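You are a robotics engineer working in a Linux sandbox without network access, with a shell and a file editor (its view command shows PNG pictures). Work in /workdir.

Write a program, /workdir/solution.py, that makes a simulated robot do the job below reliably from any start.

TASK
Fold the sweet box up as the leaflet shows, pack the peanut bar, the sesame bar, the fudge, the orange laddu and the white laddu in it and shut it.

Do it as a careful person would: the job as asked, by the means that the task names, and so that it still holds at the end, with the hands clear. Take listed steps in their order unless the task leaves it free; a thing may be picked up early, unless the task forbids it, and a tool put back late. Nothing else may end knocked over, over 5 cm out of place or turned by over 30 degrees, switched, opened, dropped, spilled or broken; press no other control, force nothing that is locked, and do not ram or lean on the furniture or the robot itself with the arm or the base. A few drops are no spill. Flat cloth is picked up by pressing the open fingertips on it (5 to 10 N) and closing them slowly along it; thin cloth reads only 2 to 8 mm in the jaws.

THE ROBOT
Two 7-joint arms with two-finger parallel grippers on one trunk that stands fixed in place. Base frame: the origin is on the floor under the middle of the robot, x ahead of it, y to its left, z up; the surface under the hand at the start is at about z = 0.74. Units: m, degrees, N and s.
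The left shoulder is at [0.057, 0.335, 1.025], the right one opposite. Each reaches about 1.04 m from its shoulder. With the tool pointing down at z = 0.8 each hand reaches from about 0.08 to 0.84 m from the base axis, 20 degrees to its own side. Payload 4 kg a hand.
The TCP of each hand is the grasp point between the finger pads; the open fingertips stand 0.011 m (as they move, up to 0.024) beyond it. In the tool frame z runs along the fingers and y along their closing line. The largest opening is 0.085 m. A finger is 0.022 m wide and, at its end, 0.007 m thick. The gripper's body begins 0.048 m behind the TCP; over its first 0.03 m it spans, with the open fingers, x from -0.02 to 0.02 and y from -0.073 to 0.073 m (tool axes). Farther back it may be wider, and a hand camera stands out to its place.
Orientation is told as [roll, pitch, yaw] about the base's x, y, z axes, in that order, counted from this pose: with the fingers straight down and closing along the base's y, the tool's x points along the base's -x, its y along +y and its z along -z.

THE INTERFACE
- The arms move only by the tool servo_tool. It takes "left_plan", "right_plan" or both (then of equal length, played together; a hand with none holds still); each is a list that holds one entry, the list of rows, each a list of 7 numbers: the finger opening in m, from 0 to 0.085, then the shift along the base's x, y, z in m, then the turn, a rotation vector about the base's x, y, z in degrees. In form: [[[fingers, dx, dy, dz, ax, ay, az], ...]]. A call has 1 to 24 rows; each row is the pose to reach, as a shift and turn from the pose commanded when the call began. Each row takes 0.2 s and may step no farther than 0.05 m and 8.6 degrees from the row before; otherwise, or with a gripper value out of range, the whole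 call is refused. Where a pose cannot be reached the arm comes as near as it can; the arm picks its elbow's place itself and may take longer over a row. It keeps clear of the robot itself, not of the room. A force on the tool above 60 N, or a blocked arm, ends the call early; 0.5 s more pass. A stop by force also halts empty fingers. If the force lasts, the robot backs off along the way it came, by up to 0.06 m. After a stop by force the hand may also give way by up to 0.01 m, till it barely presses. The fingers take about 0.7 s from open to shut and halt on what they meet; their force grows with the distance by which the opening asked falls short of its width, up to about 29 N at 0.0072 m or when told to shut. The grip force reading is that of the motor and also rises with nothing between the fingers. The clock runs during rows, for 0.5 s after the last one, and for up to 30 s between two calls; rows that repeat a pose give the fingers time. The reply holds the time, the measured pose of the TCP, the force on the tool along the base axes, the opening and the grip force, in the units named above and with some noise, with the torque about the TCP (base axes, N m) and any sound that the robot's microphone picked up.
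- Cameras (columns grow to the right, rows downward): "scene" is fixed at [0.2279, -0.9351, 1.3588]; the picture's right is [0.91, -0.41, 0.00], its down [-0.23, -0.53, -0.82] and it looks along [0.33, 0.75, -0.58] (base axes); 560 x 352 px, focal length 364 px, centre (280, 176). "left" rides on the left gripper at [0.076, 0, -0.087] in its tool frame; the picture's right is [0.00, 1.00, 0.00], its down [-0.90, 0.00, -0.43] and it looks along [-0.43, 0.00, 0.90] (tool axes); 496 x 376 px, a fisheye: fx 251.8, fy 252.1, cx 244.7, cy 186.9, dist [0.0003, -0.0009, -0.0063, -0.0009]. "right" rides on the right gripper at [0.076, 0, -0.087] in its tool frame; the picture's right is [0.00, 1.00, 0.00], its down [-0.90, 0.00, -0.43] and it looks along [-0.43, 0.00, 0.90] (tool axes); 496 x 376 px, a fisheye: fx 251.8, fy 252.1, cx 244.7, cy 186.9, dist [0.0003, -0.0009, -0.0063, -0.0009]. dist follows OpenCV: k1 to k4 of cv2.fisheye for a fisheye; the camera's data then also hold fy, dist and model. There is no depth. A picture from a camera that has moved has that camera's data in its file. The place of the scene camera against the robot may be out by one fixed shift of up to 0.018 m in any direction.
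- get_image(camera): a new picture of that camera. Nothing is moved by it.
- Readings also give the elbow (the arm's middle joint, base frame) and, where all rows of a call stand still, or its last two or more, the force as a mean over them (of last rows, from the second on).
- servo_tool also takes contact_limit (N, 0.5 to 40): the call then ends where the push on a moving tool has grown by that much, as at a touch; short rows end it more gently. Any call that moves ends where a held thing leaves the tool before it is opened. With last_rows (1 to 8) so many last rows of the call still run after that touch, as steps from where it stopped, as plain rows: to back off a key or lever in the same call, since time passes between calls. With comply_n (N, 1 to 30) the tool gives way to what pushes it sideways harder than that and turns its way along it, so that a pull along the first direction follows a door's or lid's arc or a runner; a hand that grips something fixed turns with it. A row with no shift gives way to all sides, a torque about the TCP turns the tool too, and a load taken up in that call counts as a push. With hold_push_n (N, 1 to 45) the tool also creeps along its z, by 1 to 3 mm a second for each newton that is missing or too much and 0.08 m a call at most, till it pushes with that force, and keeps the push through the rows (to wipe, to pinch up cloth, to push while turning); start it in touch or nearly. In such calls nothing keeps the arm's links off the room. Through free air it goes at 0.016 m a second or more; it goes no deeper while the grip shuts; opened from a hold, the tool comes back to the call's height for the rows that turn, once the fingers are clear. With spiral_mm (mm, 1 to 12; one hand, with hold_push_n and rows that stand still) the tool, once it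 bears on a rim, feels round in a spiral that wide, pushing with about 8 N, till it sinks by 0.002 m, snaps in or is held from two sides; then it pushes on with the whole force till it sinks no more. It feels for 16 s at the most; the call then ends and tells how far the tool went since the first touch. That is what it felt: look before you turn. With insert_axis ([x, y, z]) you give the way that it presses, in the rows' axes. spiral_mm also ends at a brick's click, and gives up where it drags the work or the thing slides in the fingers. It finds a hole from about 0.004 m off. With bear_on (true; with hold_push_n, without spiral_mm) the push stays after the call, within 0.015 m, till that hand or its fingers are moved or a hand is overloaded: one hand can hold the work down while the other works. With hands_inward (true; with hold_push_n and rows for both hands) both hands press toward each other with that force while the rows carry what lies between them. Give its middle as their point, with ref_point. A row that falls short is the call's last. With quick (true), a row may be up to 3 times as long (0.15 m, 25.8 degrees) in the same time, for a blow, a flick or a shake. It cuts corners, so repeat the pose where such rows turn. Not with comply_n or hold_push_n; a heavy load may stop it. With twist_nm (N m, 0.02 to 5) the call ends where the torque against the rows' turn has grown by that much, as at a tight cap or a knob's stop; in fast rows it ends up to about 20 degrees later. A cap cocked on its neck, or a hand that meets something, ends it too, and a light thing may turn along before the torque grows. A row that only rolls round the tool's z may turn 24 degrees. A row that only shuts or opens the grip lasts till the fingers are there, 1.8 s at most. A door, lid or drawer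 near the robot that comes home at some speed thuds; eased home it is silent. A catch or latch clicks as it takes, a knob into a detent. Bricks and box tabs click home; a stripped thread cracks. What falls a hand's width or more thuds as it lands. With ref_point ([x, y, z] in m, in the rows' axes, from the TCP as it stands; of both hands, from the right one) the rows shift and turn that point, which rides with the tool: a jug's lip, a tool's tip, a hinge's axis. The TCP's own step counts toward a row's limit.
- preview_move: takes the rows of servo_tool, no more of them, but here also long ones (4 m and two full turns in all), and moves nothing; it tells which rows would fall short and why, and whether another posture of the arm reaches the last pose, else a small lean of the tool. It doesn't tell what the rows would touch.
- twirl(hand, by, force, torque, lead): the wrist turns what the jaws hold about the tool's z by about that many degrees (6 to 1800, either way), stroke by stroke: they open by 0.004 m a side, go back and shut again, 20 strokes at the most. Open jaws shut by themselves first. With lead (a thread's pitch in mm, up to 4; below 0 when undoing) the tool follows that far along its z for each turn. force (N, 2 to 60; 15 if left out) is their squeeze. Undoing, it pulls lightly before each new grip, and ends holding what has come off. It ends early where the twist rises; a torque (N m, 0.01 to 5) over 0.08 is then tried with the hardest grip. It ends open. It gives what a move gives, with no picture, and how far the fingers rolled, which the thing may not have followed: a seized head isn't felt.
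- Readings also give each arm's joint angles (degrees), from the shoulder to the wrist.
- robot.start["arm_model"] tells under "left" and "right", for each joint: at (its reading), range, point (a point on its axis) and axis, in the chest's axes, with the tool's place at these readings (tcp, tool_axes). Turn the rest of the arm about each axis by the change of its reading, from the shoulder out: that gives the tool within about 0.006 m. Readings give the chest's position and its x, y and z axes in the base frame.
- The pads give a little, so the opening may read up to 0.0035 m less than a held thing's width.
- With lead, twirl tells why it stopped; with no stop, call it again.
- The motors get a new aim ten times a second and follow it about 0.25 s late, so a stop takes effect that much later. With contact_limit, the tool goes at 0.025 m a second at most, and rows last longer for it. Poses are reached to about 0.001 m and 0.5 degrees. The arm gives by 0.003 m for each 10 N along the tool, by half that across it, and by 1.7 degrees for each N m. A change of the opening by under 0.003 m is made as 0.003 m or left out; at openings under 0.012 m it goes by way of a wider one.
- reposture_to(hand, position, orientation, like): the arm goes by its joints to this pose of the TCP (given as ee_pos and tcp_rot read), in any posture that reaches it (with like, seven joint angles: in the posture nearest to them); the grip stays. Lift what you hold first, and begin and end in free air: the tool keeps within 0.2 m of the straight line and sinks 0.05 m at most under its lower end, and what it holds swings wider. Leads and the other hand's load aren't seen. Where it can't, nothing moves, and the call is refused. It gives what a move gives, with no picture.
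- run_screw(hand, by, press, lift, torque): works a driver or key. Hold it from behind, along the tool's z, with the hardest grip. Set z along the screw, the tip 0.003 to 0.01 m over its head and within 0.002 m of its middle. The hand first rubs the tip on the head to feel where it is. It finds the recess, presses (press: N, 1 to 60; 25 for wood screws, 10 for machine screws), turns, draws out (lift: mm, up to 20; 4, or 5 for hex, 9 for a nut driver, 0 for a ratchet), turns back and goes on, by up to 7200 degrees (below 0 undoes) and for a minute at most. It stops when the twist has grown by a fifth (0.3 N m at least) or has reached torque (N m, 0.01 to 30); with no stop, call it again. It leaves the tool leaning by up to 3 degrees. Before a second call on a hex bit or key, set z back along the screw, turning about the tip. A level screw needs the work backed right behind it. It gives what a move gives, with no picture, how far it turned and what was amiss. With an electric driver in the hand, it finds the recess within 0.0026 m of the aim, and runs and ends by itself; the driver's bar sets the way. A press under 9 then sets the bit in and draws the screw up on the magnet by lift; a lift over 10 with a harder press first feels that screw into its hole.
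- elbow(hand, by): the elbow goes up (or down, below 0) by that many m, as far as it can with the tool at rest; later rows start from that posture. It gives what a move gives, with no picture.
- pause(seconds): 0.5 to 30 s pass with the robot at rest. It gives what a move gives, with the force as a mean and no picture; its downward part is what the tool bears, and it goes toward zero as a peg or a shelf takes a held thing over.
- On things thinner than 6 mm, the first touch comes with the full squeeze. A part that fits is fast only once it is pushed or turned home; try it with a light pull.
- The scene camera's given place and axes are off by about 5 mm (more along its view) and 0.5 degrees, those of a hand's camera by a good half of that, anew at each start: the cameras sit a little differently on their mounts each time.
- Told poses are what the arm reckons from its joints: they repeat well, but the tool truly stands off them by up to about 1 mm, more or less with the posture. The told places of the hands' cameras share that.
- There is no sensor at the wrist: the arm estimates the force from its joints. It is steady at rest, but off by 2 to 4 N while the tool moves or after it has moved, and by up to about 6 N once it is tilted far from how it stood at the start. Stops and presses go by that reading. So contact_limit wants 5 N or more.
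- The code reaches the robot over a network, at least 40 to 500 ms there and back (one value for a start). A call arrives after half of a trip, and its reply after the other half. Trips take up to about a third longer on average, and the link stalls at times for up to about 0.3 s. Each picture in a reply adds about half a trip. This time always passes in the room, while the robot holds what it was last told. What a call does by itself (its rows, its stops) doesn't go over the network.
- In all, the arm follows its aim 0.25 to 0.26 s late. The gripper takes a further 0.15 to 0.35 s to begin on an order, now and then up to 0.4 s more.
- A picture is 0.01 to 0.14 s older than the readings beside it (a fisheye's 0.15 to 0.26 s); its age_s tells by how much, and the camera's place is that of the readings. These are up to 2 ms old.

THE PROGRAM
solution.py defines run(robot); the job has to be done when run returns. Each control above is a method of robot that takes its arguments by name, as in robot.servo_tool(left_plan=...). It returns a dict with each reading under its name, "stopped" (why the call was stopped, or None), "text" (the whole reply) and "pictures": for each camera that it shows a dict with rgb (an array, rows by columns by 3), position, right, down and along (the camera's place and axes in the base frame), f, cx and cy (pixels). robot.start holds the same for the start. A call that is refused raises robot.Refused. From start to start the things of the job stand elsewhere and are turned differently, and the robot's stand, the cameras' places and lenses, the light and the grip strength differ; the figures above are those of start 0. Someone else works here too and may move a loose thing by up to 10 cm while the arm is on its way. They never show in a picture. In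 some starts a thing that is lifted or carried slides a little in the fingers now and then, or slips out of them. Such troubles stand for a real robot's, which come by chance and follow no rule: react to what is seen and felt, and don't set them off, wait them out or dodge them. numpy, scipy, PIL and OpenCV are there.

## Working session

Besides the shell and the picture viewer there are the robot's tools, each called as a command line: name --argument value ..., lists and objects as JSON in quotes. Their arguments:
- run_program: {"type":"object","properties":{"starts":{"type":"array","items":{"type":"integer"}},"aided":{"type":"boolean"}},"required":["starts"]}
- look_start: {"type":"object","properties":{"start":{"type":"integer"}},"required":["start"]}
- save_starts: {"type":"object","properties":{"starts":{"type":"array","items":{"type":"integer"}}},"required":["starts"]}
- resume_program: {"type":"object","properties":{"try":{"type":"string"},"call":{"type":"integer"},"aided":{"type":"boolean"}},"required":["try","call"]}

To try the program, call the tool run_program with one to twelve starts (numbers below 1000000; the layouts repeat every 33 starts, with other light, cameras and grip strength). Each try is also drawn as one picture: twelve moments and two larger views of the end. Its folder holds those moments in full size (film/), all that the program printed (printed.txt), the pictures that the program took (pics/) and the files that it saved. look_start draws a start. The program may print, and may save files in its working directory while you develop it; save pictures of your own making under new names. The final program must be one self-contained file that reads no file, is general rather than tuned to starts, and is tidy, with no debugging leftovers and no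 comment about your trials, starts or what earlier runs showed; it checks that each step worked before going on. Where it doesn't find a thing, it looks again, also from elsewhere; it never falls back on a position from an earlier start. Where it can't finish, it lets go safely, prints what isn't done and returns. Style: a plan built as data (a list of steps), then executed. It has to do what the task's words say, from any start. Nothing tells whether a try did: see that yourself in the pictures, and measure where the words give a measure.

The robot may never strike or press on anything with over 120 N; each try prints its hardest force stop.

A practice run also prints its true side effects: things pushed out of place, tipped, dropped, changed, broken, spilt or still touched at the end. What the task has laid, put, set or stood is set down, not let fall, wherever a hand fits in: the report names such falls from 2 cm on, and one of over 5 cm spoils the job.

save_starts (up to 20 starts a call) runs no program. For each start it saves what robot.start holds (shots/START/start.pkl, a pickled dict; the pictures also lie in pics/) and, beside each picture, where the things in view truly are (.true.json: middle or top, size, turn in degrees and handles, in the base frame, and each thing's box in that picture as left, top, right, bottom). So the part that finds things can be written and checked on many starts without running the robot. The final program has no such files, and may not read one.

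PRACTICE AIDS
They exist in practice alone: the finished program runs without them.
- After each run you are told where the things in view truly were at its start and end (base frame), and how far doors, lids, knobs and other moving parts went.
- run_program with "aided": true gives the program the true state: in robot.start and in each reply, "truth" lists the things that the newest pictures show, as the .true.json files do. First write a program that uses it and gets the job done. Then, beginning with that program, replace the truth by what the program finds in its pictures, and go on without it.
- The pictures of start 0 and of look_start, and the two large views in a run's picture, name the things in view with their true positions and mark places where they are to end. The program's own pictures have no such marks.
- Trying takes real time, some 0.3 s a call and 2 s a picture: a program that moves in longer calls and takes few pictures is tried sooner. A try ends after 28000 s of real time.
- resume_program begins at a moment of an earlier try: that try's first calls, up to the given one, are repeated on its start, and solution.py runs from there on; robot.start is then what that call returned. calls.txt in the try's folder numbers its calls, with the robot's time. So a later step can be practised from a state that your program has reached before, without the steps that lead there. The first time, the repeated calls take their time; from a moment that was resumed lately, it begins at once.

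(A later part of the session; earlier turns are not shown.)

```bash
cd /workdir && cmp solution.py tmp/solution_084.py && echo same && ls runs/084_start133 runs/084_start133/pics | head -120 && cat runs/084_start133/printed.txt && cat trays.py
```

```text
same
runs/084_start133:
calls.txt
film
film.png
pics
printed.txt
solution.py

runs/084_start133/pics:
000_left.json
000_left.png
000_right.json
000_right.png
000_scene.json
000_scene.png
003_left.json
003_left.png
004_right.json
004_right.png
007_left.json
007_left.png
008_right.json
008_right.png
010_left.json
010_left.png
012_right.json
012_right.png
014_left.json
014_left.png
015_right.json
015_right.png
018_left.json
018_left.png
019_right.json
019_right.png
021_left.json
021_left.png
024_left.json
024_left.png
027_left.json
027_left.png
029_left.json
029_left.png
037_left.json
037_left.png
040_left.json
040_left.png
041_right.json
041_right.png
047_left.json
047_left.png
048_right.json
048_right.png
055_left.json
055_left.png
056_right.json
056_right.png
061_left.json
061_left.png
062_right.json
062_right.png
066_left.json
066_left.png
067_right.json
067_right.png
073_left.json
073_left.png
074_right.json
074_right.png
077_left.json
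077_left.png
078_right.json
078_right.png
087_left.json
087_left.png
088_right.json
088_right.png
092_left.json
092_left.png
093_right.json
093_right.png
097_left.json
097_left.png
098_right.json
098_right.png
104_left.json
104_left.png
105_right.json
105_right.png
113_left.json
113_left.png
114_right.json
114_right.png
119_left.json
119_left.png
120_right.json
120_right.png
123_left.json
123_left.png
124_right.json
124_right.png
129_left.json
129_left.png
130_right.json
130_right.png
134_left.json
134_left.png
135_right.json
135_right.png
143_left.json
143_left.png
144_right.json
144_right.png
152_left.json
152_left.png
153_right.json
153_right.png
166_left.json
166_left.png
167_right.json
pack the sesame bar: not found: sesame bar
pack the sesame bar: not found: sesame bar
pack the sesame bar: not found: sesame bar
pack the sesame bar: not found: sesame bar
Not done: pack the sesame bar; pack the fudge; pack the orange laddu; pack the white laddu; shut the lid
import sys,glob,cv2,numpy as np
run=sys.argv[1]; over=dict(a.split('=') for a in sys.argv[2:])
for name,k in (('tray',-8),('end',-2)):
    ims=[]
    for d in sorted(glob.glob(f'runs/{run}_start*')):
        s=d.split('start')[1]; p=sorted(glob.glob(d+'/pics/*.png'))
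        f=p[k] if not (name=='tray' and s in over) else f'{d}/pics/{over[s]}_left.png'
        im=cv2.resize(cv2.imread(f),None,fx=.8,fy=.8,interpolation=cv2.INTER_AREA)
        cv2.putText(im,s,(5,22),0,.7,(255,255,255),2); ims.append(im)
    while len(ims)%4: ims.append(ims[0]*0)
    cv2.imwrite(f'tmp/{name}.png',np.vstack([np.hstack(ims[i:i+4]) for i in range(0,len(ims),4)]))
```

View /workdir/tmp/tray.png

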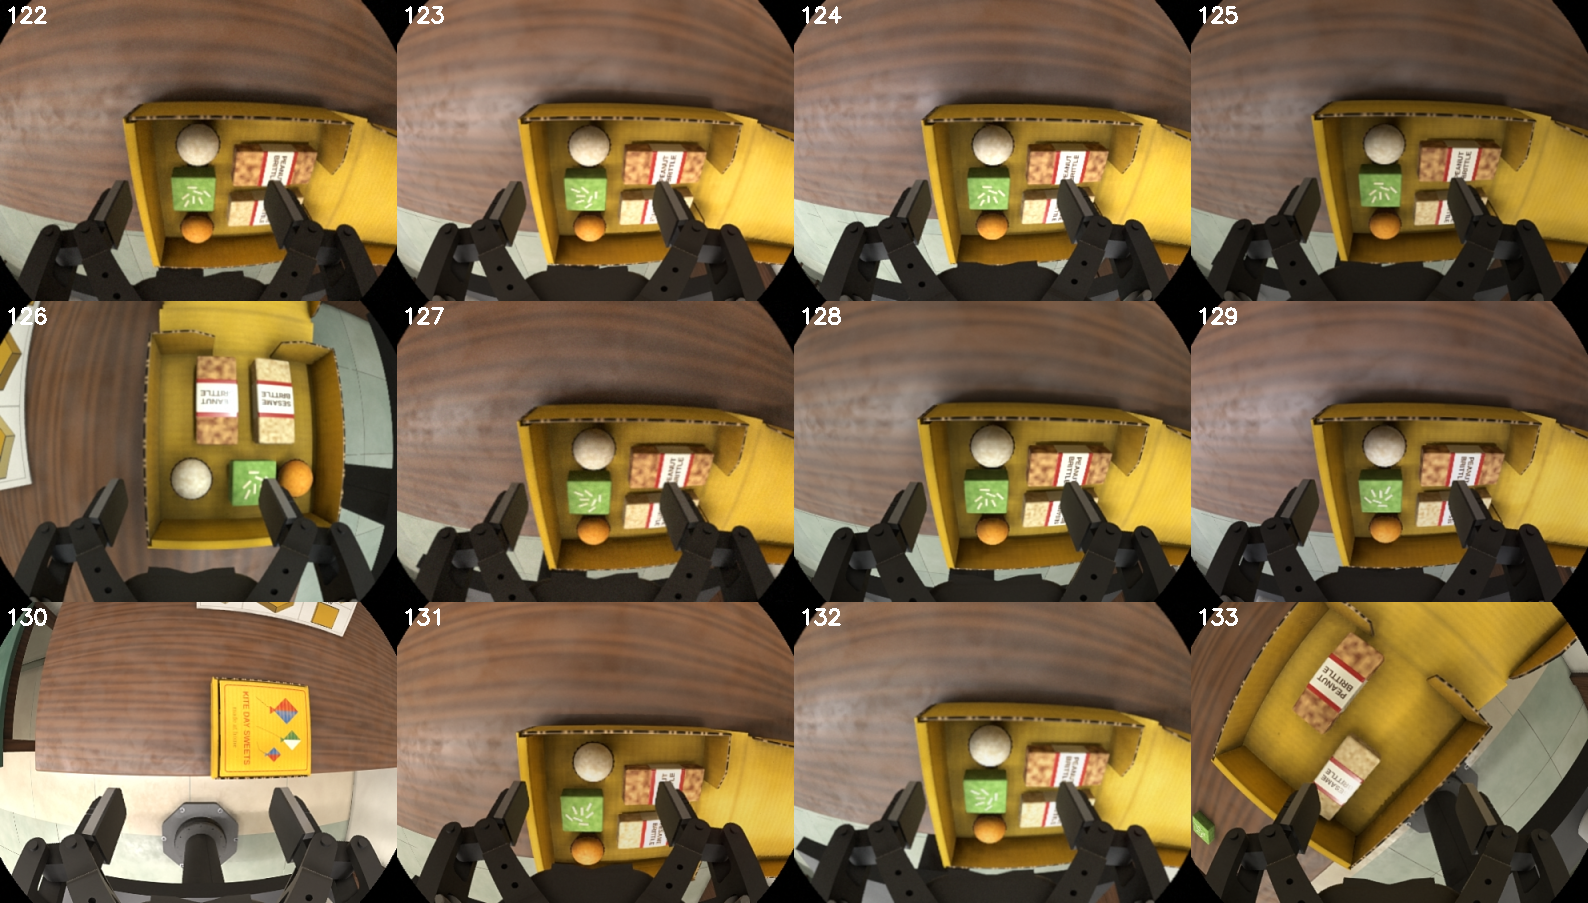

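View /workdir/tmp/end.png

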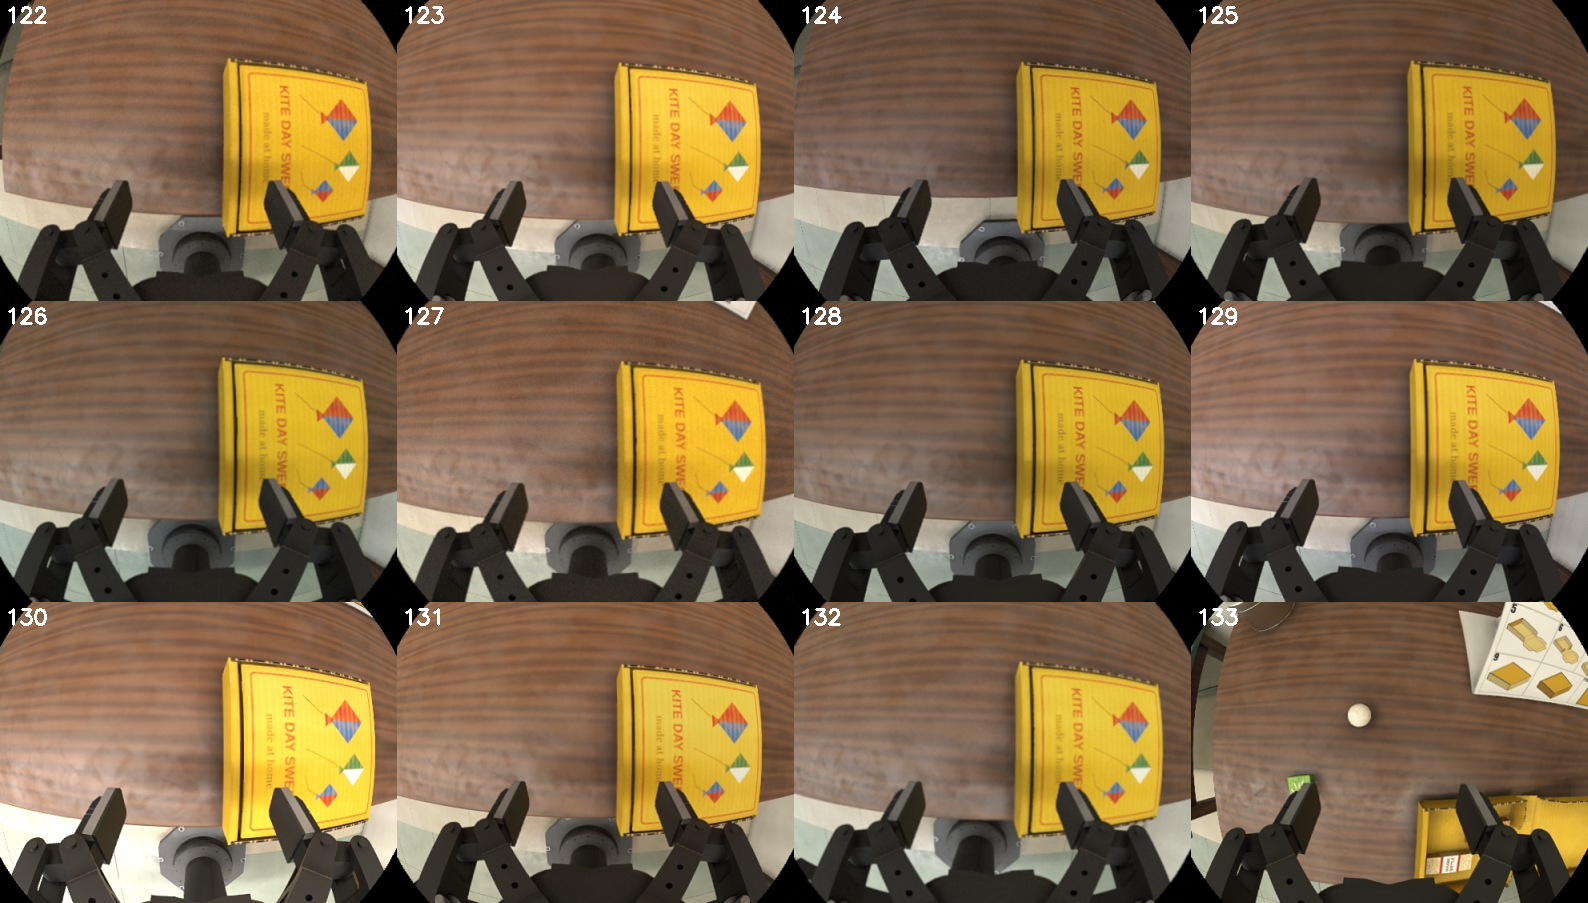

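```bash
cd /workdir && cat src/f_pack.py
```

```text
class Job(Folder):
    """The steps that survey the table, lay the work out and pack the sweets."""

    def __init__(self, robot):
        super().__init__(robot)
        self.sweets = {}
        self.packed = {}
        self.bare = None
        self.laid_out = False

    def calibrate(self):
        """Finds the blank, and takes both cameras' errors from views of it from all round."""
        self.arms.get_ready()
        pictures = {hand: [self.picture(hand)] for hand in HANDS}

        def views():
            self.gain = {hand: colour_gain(hand, pictures[hand]) for hand in HANDS}
            return [View(hand, picture, self.gain[hand], self.errors[hand])
                    for hand in HANDS for picture in pictures[hand]]

        self.box = Box().sought_in(views())
        spots = {}
        for hand, y in (("left", 130), ("right", -220)):
            away = self.box.to_table(pose(0, y, 0))[:2] - SHOULDER[hand][:2]
            spots[hand] = SHOULDER[hand][:2] + away * min(1, 650 / np.linalg.norm(away))
        spots["right"][1] = min(spots["right"][1], spots["left"][1] - 300)
        for yaw, z in ((0, 90), (90, 210), (180, 80)):
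            self.travel(z, left=pose(*spots["left"], z, yaw, opening=OPEN),
                        right=pose(*spots["right"], z, -yaw, opening=OPEN))
            for hand in HANDS:
                pictures[hand].append(self.picture(hand))
        seen = views()
        self.box = Box().sought_in(seen)
        self.box.fit(seen, (25, 12), {})
        self.box.fit(seen, (10, 6, 3, 2), {}, self.errors)
        require(self.box.match > 0.6, "the blank isn't to be seen")

    def others(self, *names):
        """All sweets but these, as sure sightings."""
        return [(1.0, other, place) for other, place in self.sweets.items() if other not in names]

    def find_sweets(self):
        """Looks the table over until all sweets that aren't packed are found. Returns the views."""
        wanted = [name for name in SWEETS if name not in self.packed]
        views, found = [], self.others(*wanted)
        for x, y in ((540, 190), (730, 190), (540, 20), (560, 350), (780, 320), (700, 0), (450, 150)):
            self.travel(left=looking_at("left", x, y, 340))
            views.append(self.view("left"))
            found += [seen for name in wanted for seen in sightings(views[-1], name, (x + 60, y), 270)
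                      if seen[2][0] > self.table_edge]
            places = sort_out(found)
            if len(views) > 1 and len(places) == len(SWEETS):
                self.sweets = places
                return views
        raise Trouble("not found: " + ", ".join(name for name in wanted if name not in places))

    def survey(self):
        """Finds the table's near edge, the sweets and the bare wood between them."""
        self.travel(left=looking_at("left", 540, 190, 340), right=looking_at("right", 420, -300, 330))
        views = [self.view(hand) for hand in HANDS]
        self.table_edge = near_edge(views)
        views += self.find_sweets()
        wood = np.max([sample(view.wood * view.clear, view.project(grid(MAP_XS, MAP_YS, 0))) for view in views], axis=0)
        self.bare = cv2.medianBlur(np.uint8((wood > 0.5) & (MAP_XS > self.table_edge)[:, None]), 5)
        x = min(self.table_edge + 108, 585)
        places = [np.array([x, y, 0]) for y in (-185, -200, -215)]
        self.work_place = min(places, key=lambda place: len(self.in_the_way(place)))

    def way_to(self, goal):
        """The blank's places as it slides to the goal, turning about its middle."""
        middle = np.array([0, -80])
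        start, end = (np.r_[placed(middle, place), place[2]] for place in (self.box.place, goal))
        count = int(np.max(np.abs(end - start) / (18, 18, 4))) + 2
        return [np.r_[placed(-middle, place), place[2]] for place in np.linspace(start, end, count)]

    def distance_to_work(self, goal):
        """A map of the distance to where the blank will slide and be folded."""
        free = np.ones(self.bare.shape, np.uint8)
        blank = [panel.outline for panel in PANELS.values()]
        finger = rectangle(14, 34) + (EDGES["front wall"].offset, 220)
        on_the_way = [(blank, place, 1) for place in self.way_to(goal)[1:]]
        for outlines, place, margin in on_the_way + [(blank + [finger], goal, 10)]:
            for outline in outlines:
                corners = np.int32(np.round((placed(outline, place) - (MAP_XS[0], MAP_YS[0]))[:, ::-1] / 4))
                cv2.fillPoly(free, [corners], 0)
                cv2.polylines(free, [corners], True, 0, margin)
        return 4 * cv2.distanceTransform(free, cv2.DIST_L2, 5)

    def distance_to_tray(self):
        """A map of the distance to the tray and its open lid."""
        x, y = np.moveaxis(self.box.local(grid(MAP_XS, MAP_YS, 0)[..., :2]), -1, 0)
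        return np.maximum(np.abs(x), y) - WALL_Y - 20

    def in_the_way(self, goal):
        distance = self.distance_to_work(goal)
        return [name for name, place in self.sweets.items() if np.min(sample(
            distance, (top_points(name, place)[None, :, 1::-1] - (MAP_YS[0], MAP_XS[0])) / 4, 99)) < 1]

    def free_spots(self, name, allowed):
        """Spots of bare table for a sweet, the nearest first."""
        radius = np.linalg.norm(footprint(name, np.zeros(3)), axis=1).max()
        spots = grid(MAP_XS, MAP_YS, 0)[..., :2]
        room = np.minimum(4 * cv2.distanceTransform(self.bare, cv2.DIST_L2, 5), allowed)
        for other, place in self.sweets.items():
            if other != name:
                room = np.minimum(room, np.linalg.norm(spots - place[:2], axis=2) - SWEETS[other].length / 2)
        room[np.linalg.norm(spots - SHOULDER["left"][:2], axis=2) > 690] = 0
        cost = np.linalg.norm(spots - self.sweets[name][:2], axis=2) + 8 * np.maximum(radius + 30 - room, 0)
        usable = room > radius + 8
        require(usable.any(), f"there is no room for the {name}")
        return spots[usable][np.argsort(cost[usable])]

    def set_aside(self, name, allowed):
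        """Moves a sweet to a free spot within easy reach, first drawing nearer one that lies crosswise far off."""
        for depth in (2.5, 3.2, 3.8, 4.2, 4.5):
            self.find_again(name)
            spot = self.free_spots(name, allowed)[0]
            radial = bearing(spot - SHOULDER["left"][:2])
            grasp = self.choose_grasp(name, [np.r_[spot, radial + turn] for turn in (90, 45, 135, 0)], 0)
            if grasp:
                return self.carry(name, grasp)
            self.nudge(name, depth)
        raise Trouble(f"the fingers don't get at the {name}")

    def make_room(self):
        for _ in SWEETS:
            for name in self.in_the_way(self.work_place)[:1]:
                self.set_aside(name, self.distance_to_work(self.work_place))

    def is_in_place(self, slack=1):
        return np.all(np.abs(self.box.place - self.work_place) / slack < (13, 12, 4.5))

    def drag_paths(self):
        """For each hand, the poses in which its fingertips go along with the blank to the work place."""
        places = self.way_to(self.work_place + (0, 0, 0.15 * (self.work_place - self.box.place)[2]))

        def path(hand, y, yaw, most_lean):
            x = np.clip(self.table_edge + 45 - placed((0, y), self.box.place)[0], 0, 70)
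            touches = [pose(x, y, CARD + FINGER_HALF_WIDTH * sin(lean), yaw, lean * heading(yaw))
                       for lean in sweep(0, most_lean, 1)]
            return [first_in_reach(hand, [Box(place).to_table(q) for q in touches]) for place in places]

        return {"left": path("left", 60, 112 - min(self.box.place[2], 0), 40), "right": path("right", -230, -225, 16)}

    def lay_straight(self):
        """Slides the blank to the work place. The fingertips slip a little; those that go farther press harder."""
        for _ in range(7):
            self.travel(**{hand: at_height(path[0], TRAVEL_Z) for hand, path in self.drag_paths().items()})
            require(self.look_around(), "the blank isn't where it was")
            if self.is_in_place():
                self.laid_out = True
                return
            paths = self.drag_paths()
            self.move(**{hand: [shifted(path[0], z=8)] for hand, path in paths.items()})
            lengths = {hand: max(np.linalg.norm((path[-1] - path[0])[:2]), 4) for hand, path in paths.items()}
            for hand, path in paths.items():
                slip = (path[-1] - path[0])[:2] * (0.08 + 4 / lengths[hand])
                depth = 3 + 6 * lengths[hand] / max(lengths.values())
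                paths[hand] = [shifted(q, *(slip * k / (len(path) - 1)), -depth) for k, q in enumerate(path)]
            self.move(6, **{hand: path[:1] for hand, path in paths.items()})
            self.move(**paths)
            self.box.place = self.work_place.copy()
        raise Trouble("the blank doesn't slide into place")

    def draw_near(self):
        """Takes the tray by its front wall and draws it toward the sweets, where both hands reach the lid."""
        self.over(left=astride_front(93.3, 75, 35))
        self.look(*HANDS)
        tops = np.concatenate([top_points(name, place) for _, name, place in self.others(*self.packed)]
                              + [np.zeros((0, 3))])
        ahead = tops[(np.abs(tops[:, 0] - self.work_place[0]) < 115) & (tops[:, 1] > self.box.place[1] + WALL_Y), 1]
        self.go(25, left=[astride_front(93.3, 25, 35)] + [astride_front(93.3, 25, 7)] * 4)
        tip = self.tip("left")
        require(7.5 < tip[6] < 12 and tip[2] < 32, "the front wall isn't between the fingers")
        x = min(self.work_place[0], self.table_edge + 95)
        self.work_place[:2] = x, np.min(ahead - 140, initial=at_arms_length(x, 675))
        self.box.place = self.work_place.copy()
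        self.go(15, left=[astride_front(93.3, 25, 7)])
        self.go(25, left=[astride_front(93.3, 25, 35)] * 3 + [astride_front(93.3, TRAVEL_Z, 35)] * 2)
        self.look(*HANDS)

    def take_stock(self, after_trouble):
        """Readies the arms for a step; after trouble, also finds the box and brings it back if it has strayed."""
        if self.arms.is_twisted():
            self.let_go()
            self.arms.move({hand: [at_height(q, max(q[2], 230))] for hand, q in self.arms.aim.items()})
            self.arms.get_ready()
        if after_trouble and self.gain:
            self.find_box()
            if self.laid_out and not self.is_in_place(1 if not self.packed else 3):
                if self.locked:
                    self.draw_near()
                else:
                    self.lay_straight()

    def find_again(self, name):
        """Looks at a sweet from close above, following it if it has been moved."""
        for _ in range(4):
            last = self.sweets[name]
            yaw = 180 + bearing(last - SHOULDER["left"])
            eyes = [eye_over(*(last[:2] + short * heading(yaw)), 200, yaw, tilt)
                    for short, tilt in ((-25, 10), (0, 25), (20, 35), (50, 45), (120, 45))]
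            self.travel(left=first_in_reach("left", eyes))
            found = [(score + 0.1 * (np.linalg.norm((place - last)[:2]) < 6), name, place)
                     for score, _, place in sightings(self.view("left"), name, last, 130)]
            place = sort_out(self.others(name) + found).get(name)
            if place is None:
                self.find_sweets()
            else:
                self.sweets[name] = place
            if np.linalg.norm((self.sweets[name] - last)[:2]) < 25:
                return
        raise Trouble(f"the {name} isn't to be seen")

    def sees(self, name):
        """Whether the left hand's camera sees the sweet where it should be."""
        place = self.sweets[name]
        return any(score > 0.42 and np.linalg.norm((seen - place)[:2]) < 13
                   for score, _, seen in sightings(self.view("left"), name, place, 12))

    def obstacles(self, name):
        """The top points of the box and of the other sweets."""
        rim = self.box.folded(RIM_PANEL, np.c_[RIM_POINT, np.full(len(RIM_POINT), CARD)])
        return np.concatenate([rim] + [top_points(other, place) for _, other, place in self.others(name)])

    def nudge(self, name, depth):
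        """Draws a sweet toward the left shoulder under the fingertips, as far as the way is clear."""
        sweet, place, obstacles = SWEETS[name], self.sweets[name], self.obstacles(name)
        yaw = 180 + bearing(place - SHOULDER["left"])
        ends = placed([(0, side * (sweet.length - sweet.width) / 2) for side in (-1, 1)], place)
        touches = [pose(*max(ends, key=heading(yaw).dot), sweet.height + FINGER_HALF_WIDTH * sin(lean),
                        yaw, lean * heading(yaw)) for lean in (20, 35, 50, 60)]
        touch = first_in_reach("left", touches)

        def is_clear(way):
            tops = top_points(name, place + (*way, 0))
            return (np.linalg.norm((tops[:, None] - obstacles)[..., :2], axis=2).min() > 8
                    and room_around(shifted(touch, *way), obstacles) > 4)

        ways = (length * heading(yaw + turn) for length in (130, 90, 50) for turn in (0, -20, 20, -40, 40, -60, 60))
        way = next((way for way in ways if all(is_clear(way * k) for k in sweep(0.2, 1, 0.2))), None)
        require(way is not None, f"the {name} is hemmed in")
        self.travel(left=shifted(touch, z=12))
        self.move(5, left=[shifted(touch, z=-depth)])
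        self.move(15, left=[shifted(touch, *way, -depth)] * 2 + [shifted(touch, *way, 30)])

    def choose_grasp(self, name, goals, floor):
        """The best poses in which the left hand takes a sweet and sets it down at the first goal that it can.

        A hand that tilts far or sways across its jaws reaches farther, but holds too loosely for a lift into the tray.
        """
        sweet, place, obstacles = SWEETS[name], self.sweets[name], self.obstacles(name)
        toward, present_yaw = SHOULDER["left"][:2] - place[:2], self.arms.aim["left"][3]
        tilts = sweep(-25, 25, 12.5) if floor else sweep(-50, 50, 12.5)
        sways = (0,) if floor or sweet.shape == "square" else (0, 10)
        picks = []
        for turn, tilt, sway, spare in itertools.product(range(0, 360, SYMMETRY[sweet.shape]), tilts, sways, (20, 10)):
            yaw = (place[2] + 90 + turn + 15) % 360 - 15
            pick = around(sweet, place, sway / 4, yaw, tilt, spare)
            pick[4:6] += sway * heading(yaw + 90) * np.sign(toward @ heading(yaw + 90))
            if can_lift("left", pick):
                room = min(room_around(pick, obstacles), 12)
                if room > 2:
                    picks.append((abs(tilt) + 5 * sway - spare - 6 * room, tilt, pick))
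        for goal in goals:
            options = []
            for tilt, flip in itertools.product({tilt for _, tilt, _ in picks}, (90, 270)):
                yaw = (goal[2] + flip + 15) % 360 - 15
                put = around(sweet, goal, floor, yaw, tilt, 6)
                if can_lift("left", put) and room_around(put, obstacles) > 2:
                    options += [(cost + 0.08 * (abs(pick[3] - present_yaw) + abs(yaw - pick[3])), pick, put)
                                for cost, pick_tilt, pick in picks if pick_tilt == tilt]
            if options:
                return Grasp(*min(options, key=lambda option: option[0])[1:], goal)
        return None

    def close_on(self, sweet, pick):
        """Closes the fingers until they just bear on a sweet. Returns the opening asked."""
        sway = abs(pick[4:6] @ heading(pick[3] + 90))
        for squeeze in SQUEEZES[sweet.shape]:
            opening = sweet.width - squeeze - sway / 25
            self.move(left=[pick] * 2 + [shifted(pick, opening=opening)] * 4)
            pads_give = self.arms.measured("left")[6] < sweet.width - 0.15
            if (0.9 if pads_give else 2.2) < self.arms.grip_force("left") < 8 + sway / 3:
                return opening
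        raise Trouble("the fingers get no gentle hold")

    def carry(self, name, grasp):
        """Picks a sweet up, carries it no higher than need be and sets it down; if the way is barred, puts it back."""
        pick, put, goal = grasp
        sweet = SWEETS[name]
        self.travel(left=shifted(pick, z=36))
        require(self.sees(name), f"the {name} has been moved")
        require(not self.arms.move({"left": [pick]}, 12, contact_limit=8), f"the fingers came down on the {name}")
        grip, path = self.close_on(sweet, pick), []
        for q in np.linspace(pick, put, int(np.linalg.norm((put - pick)[:2]) / 30) + 2):
            over_wall = np.abs(self.box.local(q[:2])).max() < WALL_Y + sweet.length / 2 + 50
            path.append(shifted(q, z=70 if over_wall and self.locked else 42, opening=grip))
        if self.arms.move({"left": [path[0], *path, path[-1], shifted(put, z=30, opening=grip)]}, 35):
            put, goal = pick, self.sweets[name]
            self.travel(left=shifted(pick, z=30, opening=grip))
        self.arms.move({"left": [shifted(put, z=0.5, opening=grip)]}, 12, contact_limit=8)
        self.sweets[name] = goal
        down = shifted(self.arms.aim["left"], opening=put[6])
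        self.move(25, left=[down] * 3 + [at_height(down, 60), shifted(at_height(down, TRAVEL_Z), opening=OPEN)])
        if not self.sees(name):
            self.find_again(name)
        require(np.linalg.norm((self.sweets[name] - grasp.goal)[:2]) < 13, f"the {name} hasn't arrived")

    def is_inside(self, name):
        """Whether a sweet lies in the tray, clear of where the wings and the flap come down."""
        outline = self.box.local(footprint(name, self.sweets[name]))
        return np.all((outline > (-82, -89)) & (outline < (82, 80)))

    def in_tray(self, slot):
        return np.r_[placed(slot[:2], self.box.place), slot[2] + self.box.place[2]]

    def free_slots(self, name):
        """Places in the tray that are clear of the other sweets, the sweet's own first."""
        own = np.array(SWEETS[name].slot, float)
        slots = [own + way for way in itertools.product(range(-108, 109, 6), range(-108, 109, 6), (0, 45, -45, 90))]
        taken = np.concatenate([[(0, 0, 0)]] + [top_points(other, at) for _, other, at in self.others(name)])[:, :2]
        for slot in sorted(slots, key=lambda slot: np.linalg.norm((slot - own) / (1, 1, 1.5))):
            goal = self.in_tray(slot)
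            apart = np.abs(turned(taken - goal[:2], -goal[2])) - (SWEETS[name].width / 2, SWEETS[name].length / 2)
            if np.all(np.abs(footprint(name, slot) + (0, 4)) < (76, 79)) and apart.max(axis=1).min() > 5:
                yield goal

    def pack(self, name):
        """Lays a sweet in the tray, anew if it has fallen in; one that lies awkwardly is first set down nearer."""
        self.over(left=eye_over(10, 40, 200, 160, 15), right=pose(0, -277, 230, -180, opening=45))
        self.look(*HANDS)
        self.sweets.update({other: self.in_tray(slot) for other, slot in self.packed.items()})
        self.find_again(name)
        grasp = self.choose_grasp(name, itertools.islice(self.free_slots(name), 9), CARD)
        if not grasp and not self.is_inside(name):
            self.set_aside(name, self.distance_to_tray())
            self.find_again(name)
            grasp = self.choose_grasp(name, self.free_slots(name), CARD)
            require(grasp, f"the fingers don't get at the {name}")
        if grasp:
            self.carry(name, grasp)
        place = self.sweets[name]
        self.packed[name] = np.r_[self.box.local(place[:2]), place[2] - self.box.place[2]]


Step = namedtuple("Step", "what action arguments", defaults=[()])
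PLAN = [
    Step("find the blank", Job.calibrate),
    Step("find the sweets", Job.survey),
    Step("clear the work place", Job.make_room),
    Step("lay the blank straight", Job.lay_straight),
    Step("fold the near side up", Job.raise_panel, ("near side", 160, 78)),
    Step("fold the far side up", Job.raise_panel, ("far side", 160, 78)),
    Step("turn the near front ear in", Job.turn_ear, ("near front ear", RIGHT_ON_FLOOR, 180, (0, 10), 135, 50)),
    Step("turn the far front ear in", Job.turn_ear, ("far front ear", RIGHT_ON_FLOOR, 180, (-11, 15), 135, 50)),
    Step("fold the front wall up", Job.raise_front),
    Step("roll the inner wall in", Job.roll_in),
    Step("seat the tabs", Job.seat_tabs),
    Step("turn the near back ear in", Job.turn_ear, ("near back ear", LEFT_IN_TRAY, -180, (0, -10), 180, 82)),
    Step("turn the far back ear in", Job.turn_ear, ("far back ear", LEFT_IN_TRAY, -180, (0, -10), 180, 82)),
    Step("draw the tray nearer", Job.draw_near),
    Step("fold the back wall up", Job.raise_back),
    Step("rest the lid on the table", Job.rest_lid),
    Step("crease the near wing", Job.raise_panel, ("near wing", 172, 80)),
    Step("crease the far wing", Job.raise_panel, ("far wing", 172, 80)),
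    Step("crease the flap", Job.raise_panel, ("flap", 108, 38)),
    Step("crease the near wing anew", Job.raise_panel, ("near wing", 172, 80)),
    Step("lift the lid off the table", Job.lift_lid),
    *(Step("pack the " + name, Job.pack, (name,)) for name in SWEETS),
    Step("shut the lid", Job.shut_lid),
]
ATTEMPTS = 4


def carry_out(job, step):
    """Tries a step until its checks pass, letting go and looking anew in between."""
    for attempt in range(ATTEMPTS):
        try:
            job.take_stock(attempt > 0)
            step.action(job, *step.arguments)
            return True
        except (Trouble, job.robot.Refused, ValueError, IndexError, cv2.error) as trouble:
            print(f"{step.what}: {trouble}")
            job.let_go()
    return False


def run(robot):
    job = Job(robot)
    for number, step in enumerate(PLAN):
        if not carry_out(job, step):
            print("Not done: " + "; ".join(rest.what for rest in PLAN[number:]))
            return
    print("The box is folded, packed and shut.")
```

```bash
cd /workdir && cat src/c_sweets.py
```

```text
# -------------------------------------------------------------- the sweets

# A sweet's place is (x, y, yaw); its width lies along the yaw. `slot` is its place in the box.
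Sweet = namedtuple("Sweet", "shape width length height colour slot")
SWEETS = {
    "peanut bar": Sweet("bar", 40, 90, 20, (220, 151, 99), (30, -36, 0)),
    "sesame bar": Sweet("bar", 40, 90, 20, (245, 212, 167), (-30, -36, 0)),
    "fudge": Sweet("square", 44, 44, 22, (170, 198, 105), (0, 48, 0)),
    "orange laddu": Sweet("ball", 41, 41, 33, (243, 157, 58), (-54, 43, 90)),
    "white laddu": Sweet("ball", 41, 41, 33, (242, 218, 200), (54, 43, 90)),
}
SYMMETRY = {"bar": 180, "square": 90, "ball": 15}
LABEL, LETTERING, STRIPE, CUP = (225, 220, 215), (185, 175, 168), (200, 75, 70), (60, 30, 25)
SWEET_LEVEL, BLUR = 20.0, 2.2
LEAST_LIKENESS, TINT_SPREAD = 0.76, 0.06

# The jaws are asked for so much less than a sweet's width, in turn, until they bear on it. Fudge dents easily.
SQUEEZES = {"bar": (1.3, 1.3, 1.4, 1.6, 1.9, 2.3, 2.7, 3.1, 3.5, 4.0),
            "square": (1.0, 1.0, 1.1, 1.2, 1.3, 1.5, 1.8, 2.2, 2.6, 3.0, 3.5),
            "ball": (1.4, 1.6, 1.9, 2.3, 2.8, 3.3, 3.8, 4.4, 5.0)}

Grasp = namedtuple("Grasp", "pick put goal")


def rectangle(width, length):
    return np.array([(1, 1), (-1, 1), (-1, -1), (1, -1)]) * (width / 2, length / 2)


def circle(radius):
    return radius * heading(np.arange(0, 360, 15)).T


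def placed(outline, place):
    return turned(outline, place[2]) + place[:2]


def footprint(name, place):
    sweet = SWEETS[name]
    outline = circle(sweet.width / 2) if sweet.shape == "ball" else rectangle(sweet.width, sweet.length)
    return placed(outline, place)


def top_points(name, place):
    """Points all over the sweet's top."""
    rim = footprint(name, place)
    rim = np.concatenate([np.linspace(a, b, int(np.linalg.norm(b - a) / 5) + 1, endpoint=False)
                          for a, b in zip(rim, np.roll(rim, -1, 0))])
    points = np.concatenate([place[:2] + (rim - place[:2]) * share for share in (1, 0.75, 0.5, 0.25)])
    return np.c_[points, np.full(len(points), SWEETS[name].height)]


def layers(sweet):
    """The sweet as a stack of flat shapes: height, outline and colour."""
    colour = np.array(sweet.colour, float)
    if sweet.shape == "ball":
        cup = [(z, circle(15 + z / 3), CUP) for z in sweep(0, 16, 2)]
        return cup + [(18 + 15 * sin(a), circle(19 * cos(a)), colour * (0.75 + 0.25 * sin(a)))
                      for a in sweep(0, 80, 10)]
    parts = [(rectangle(sweet.width, sweet.length), colour)]
    if sweet.shape == "bar":
        parts.append((rectangle(sweet.width, 38), np.array(LABEL)))
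    stack = [(z, outline, 0.75 * tint) for z in sweep(0, sweet.height, 2) for outline, tint in parts]
    if sweet.shape == "bar":
        parts += [(rectangle(sweet.width, 4) + (0, y), STRIPE) for y in (-17, 17)]
        parts.append((rectangle(33, 15), LETTERING))
    else:
        parts.append((circle(14), 0.75 * colour + 0.25 * np.array(LABEL)))
    return stack + [(sweet.height, outline, tint) for outline, tint in parts]


def likeness(top_view, cell, sweet, yaw, eye, ground):
    """How well each spot of a view from above matches the sweet as it looks from `eye`."""
    half = int((np.hypot(sweet.width, sweet.length) / 2 + 16) / cell)
    paint = np.full((2 * half + 1, 2 * half + 1, 4), (*ground, 0), np.uint8)
    for z, outline, colour in layers(sweet):
        seen = eye[:2] + (turned(outline, yaw) - eye[:2]) * (eye[2] - SWEET_LEVEL) / (eye[2] - z)
        corners = np.int32(16 * (seen[:, ::-1] / cell + half))
        cv2.fillConvexPoly(paint, corners, (*map(float, colour), 1), shift=4)
    mask = cv2.dilate(paint[..., 3], disc(round(7 / cell))).astype(np.float32)
    mask /= mask.sum()
    pattern = cv2.GaussianBlur(paint[..., :3].astype(np.float32), (0, 0), BLUR / cell)
    pattern -= np.einsum("ij,ijk->k", mask, pattern)
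    power = np.einsum("ij,ijk->", mask, pattern ** 2)
    shared = sum(cv2.filter2D(top_view[..., k], -1, pattern[..., k] * mask) for k in range(3))
    variance = cv2.filter2D((top_view ** 2).sum(2), -1, mask) - (cv2.filter2D(top_view, -1, mask) ** 2).sum(2)
    return shared / np.sqrt(power * np.maximum(variance, 0.35 * power))


def from_above(view, xs, ys, cell):
    """The view laid out flat, and the colour of the ground; wide stretches of plain card are given that colour."""
    pixels = view.project(grid(xs, ys, SWEET_LEVEL))
    flat, wood, card = sample(view.rgb, pixels), sample(view.wood, pixels) > 0.5, sample(view.card, pixels) > 0.5
    ground = np.median(np.vstack([flat[wood if 2.5 * wood.sum() > card.sum() else card], WOOD]), axis=0).clip(0, 255)
    if card.any():
        hue = cv2.GaussianBlur(flat[..., 1] / (flat[..., 0] + 1), (0, 0), 1 / cell)
        plain = (card & (np.abs(hue - np.median(hue[card])) < 0.04)).astype(np.uint8)
        _, patches = cv2.connectedComponents(cv2.morphologyEx(plain, cv2.MORPH_OPEN, disc(round(3 / cell))))
        wide = (patches > 0) & (np.bincount(patches.ravel())[patches] * cell ** 2 > 2000)
        flat[cv2.dilate(wide.astype(np.uint8), disc(round(2 / cell))) > 0] = ground
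    return cv2.GaussianBlur(flat, (0, 0), BLUR / cell), ground


def best_matches(view, sweet, centre, radius, cell, yaws, eye, count=1):
    """The places within `radius` of `centre` that look most like the sweet, with their likeness."""
    steps = np.arange(-radius - 66, radius + 66 + cell, cell)
    xs, ys = centre[0] + steps, centre[1] + steps
    top_view, ground = from_above(view, xs, ys, cell)
    scores = np.array([likeness(top_view, cell, sweet, yaw, eye, ground) for yaw in yaws])
    inside = np.abs(steps) <= radius
    best, matches = scores.max(0) * np.outer(inside, inside), []
    for _ in range(count):
        row, column = np.unravel_index(np.argmax(best), best.shape)
        yaw = yaws[np.argmax(scores[:, row, column])]
        matches.append((best[row, column], np.array([xs[row], ys[column], yaw])))
        best[np.hypot(xs[:, None] - xs[row], ys - ys[column]) < 30] = 0
    return matches


def tint_error(view, sweet, place):
    """How far the colour seen at both ends of a sweet's top is from its own."""
    ends = [(x, side * (sweet.length / 2 - inward)) for x in (-6, 0, 6) for side in (-1, 1) for inward in (6, 9, 12)]
    points = np.c_[placed(ends, place), np.full(len(ends), SWEET_LEVEL)]
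    colour = np.median(sample(view.rgb, view.project(points)[None])[0], axis=0) + 1
    return np.linalg.norm(colour / colour.sum() - np.divide(sweet.colour, sum(sweet.colour)))


def sightings(view, name, centre, radius):
    """Likely places of one sweet in one picture, as (likeness, name, place)."""
    sweet = SWEETS[name]
    ball = sweet.shape == "ball"
    yaws = [0] if ball else np.arange(0, SYMMETRY[sweet.shape], 12)
    found = []
    for rough, place in best_matches(view, sweet, centre, radius, 3, yaws, np.array([0, 0, 1e4]), 3):
        if rough > 0.35:
            yaws = [0] if ball else place[2] + sweep(-12, 12, 2)
            score, place = best_matches(view, sweet, place, 14, 1, yaws, view.at - (*place[:2], 0))[0]
            found.append((score - 2 * max(tint_error(view, sweet, place) - TINT_SPREAD, 0), name, place))
    return found


def sort_out(found):
    """Shares the places out among the sweets so that their likenesses add up to the most."""

    def apart(a, b):
        return np.linalg.norm((a[2] - b[2])[:2]) > 36

    choices = {name: [] for name in SWEETS}
    for seen in sorted(found, key=lambda seen: -seen[0]):
        if seen[0] > LEAST_LIKENESS and all(apart(seen, better) for better in choices[seen[1]]):
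            choices[seen[1]].append(seen)
    sets = (list(filter(None, picks)) for picks in itertools.product(*(own[:3] + [None] for own in choices.values())))
    best = max((picks for picks in sets if all(itertools.starmap(apart, itertools.combinations(picks, 2)))),
               key=lambda picks: sum(seen[0] for seen in picks))
    return {name: place for _, name, place in best}
```

```bash
cd /workdir && ls runs/084_start133/pics/*.png | tail -62 | xargs -n1 basename | tr '\n' ' '; echo; tail -130 runs/084_start133/calls.txt | cut -c1-220 | head -70
```

```text
302_left.png 303_right.png 307_left.png 308_right.png 312_left.png 313_right.png 320_left.png 321_right.png 323_left.png 324_right.png 326_left.png 328_left.png 335_left.png 337_left.png 338_right.png 340_left.png 342_left.png 349_left.png 351_left.png 353_left.png 355_left.png 357_left.png 360_left.png 362_left.png 364_left.png 366_left.png 369_left.png 370_right.png 372_left.png 373_right.png 376_left.png 378_left.png 380_left.png 382_left.png 384_left.png 386_left.png 388_left.png 391_left.png 394_left.png 395_right.png 397_left.png 398_right.png 400_left.png 402_left.png 404_left.png 406_left.png 409_left.png 411_left.png 413_left.png 415_left.png 418_left.png 419_right.png 421_left.png 422_right.png 424_left.png 427_left.png 429_left.png 431_left.png 433_left.png 435_left.png 437_left.png 439_left.png 
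263 443.0 s get_image
264 446.3 s servo_tool
265 448.8 s servo_tool
266 450.1 s servo_tool
267 450.4 s get_image
268 450.8 s get_image
269 456.8 s servo_tool
270 458.2 s servo_tool
271 459.2 s servo_tool
272 459.4 s get_image
273 459.9 s get_image
274 463.4 s servo_tool
275 468.9 s servo_tool
276 471.5 s servo_tool
277 475.9 s servo_tool
278 478.1 s servo_tool
279 478.3 s get_image
280 478.7 s get_image
281 483.5 s servo_tool
282 483.7 s get_image
283 484.2 s get_image
284 487.6 s servo_tool
285 487.9 s get_image
286 490.4 s servo_tool
287 490.7 s get_image
288 493.2 s servo_tool
289 495.9 s servo_tool
290 500.9 s servo_tool
291 502.9 s servo_tool
292 505.5 s servo_tool
293 505.8 s get_image
294 509.7 s servo_tool
295 510.0 s get_image
296 510.4 s get_image
297 513.0 s servo_tool
298 513.3 s get_image
299 517.7 s servo_tool
300 518.0 s get_image
301 520.7 s servo_tool
302 522.7 s servo_tool
303 526.8 s servo_tool
304 528.7 s servo_tool
305 531.1 s servo_tool
306 531.4 s get_image
307 534.1 s servo_tool
308 534.4 s get_image
309 538.5 s servo_tool
310 538.8 s get_image
311 542.8 s servo_tool
312 543.1 s get_image
313 547.6 s servo_tool
314 547.9 s get_image
315 552.6 s servo_tool
316 552.9 s get_image
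317 557.1 s servo_tool
318 557.4 s get_image
319 562.1 s servo_tool
320 562.4 s get_image
321 566.9 s servo_tool
322 567.1 s get_image
323 571.9 s servo_tool
324 574.2 s servo_tool
325 574.5 s get_image
326 574.9 s get_image
327 578.7 s servo_tool
328 578.9 s get_image
329 579.4 s get_image
330 582.0 s servo_tool
331 582.3 s get_image
332 586.4 s servo_tool
```

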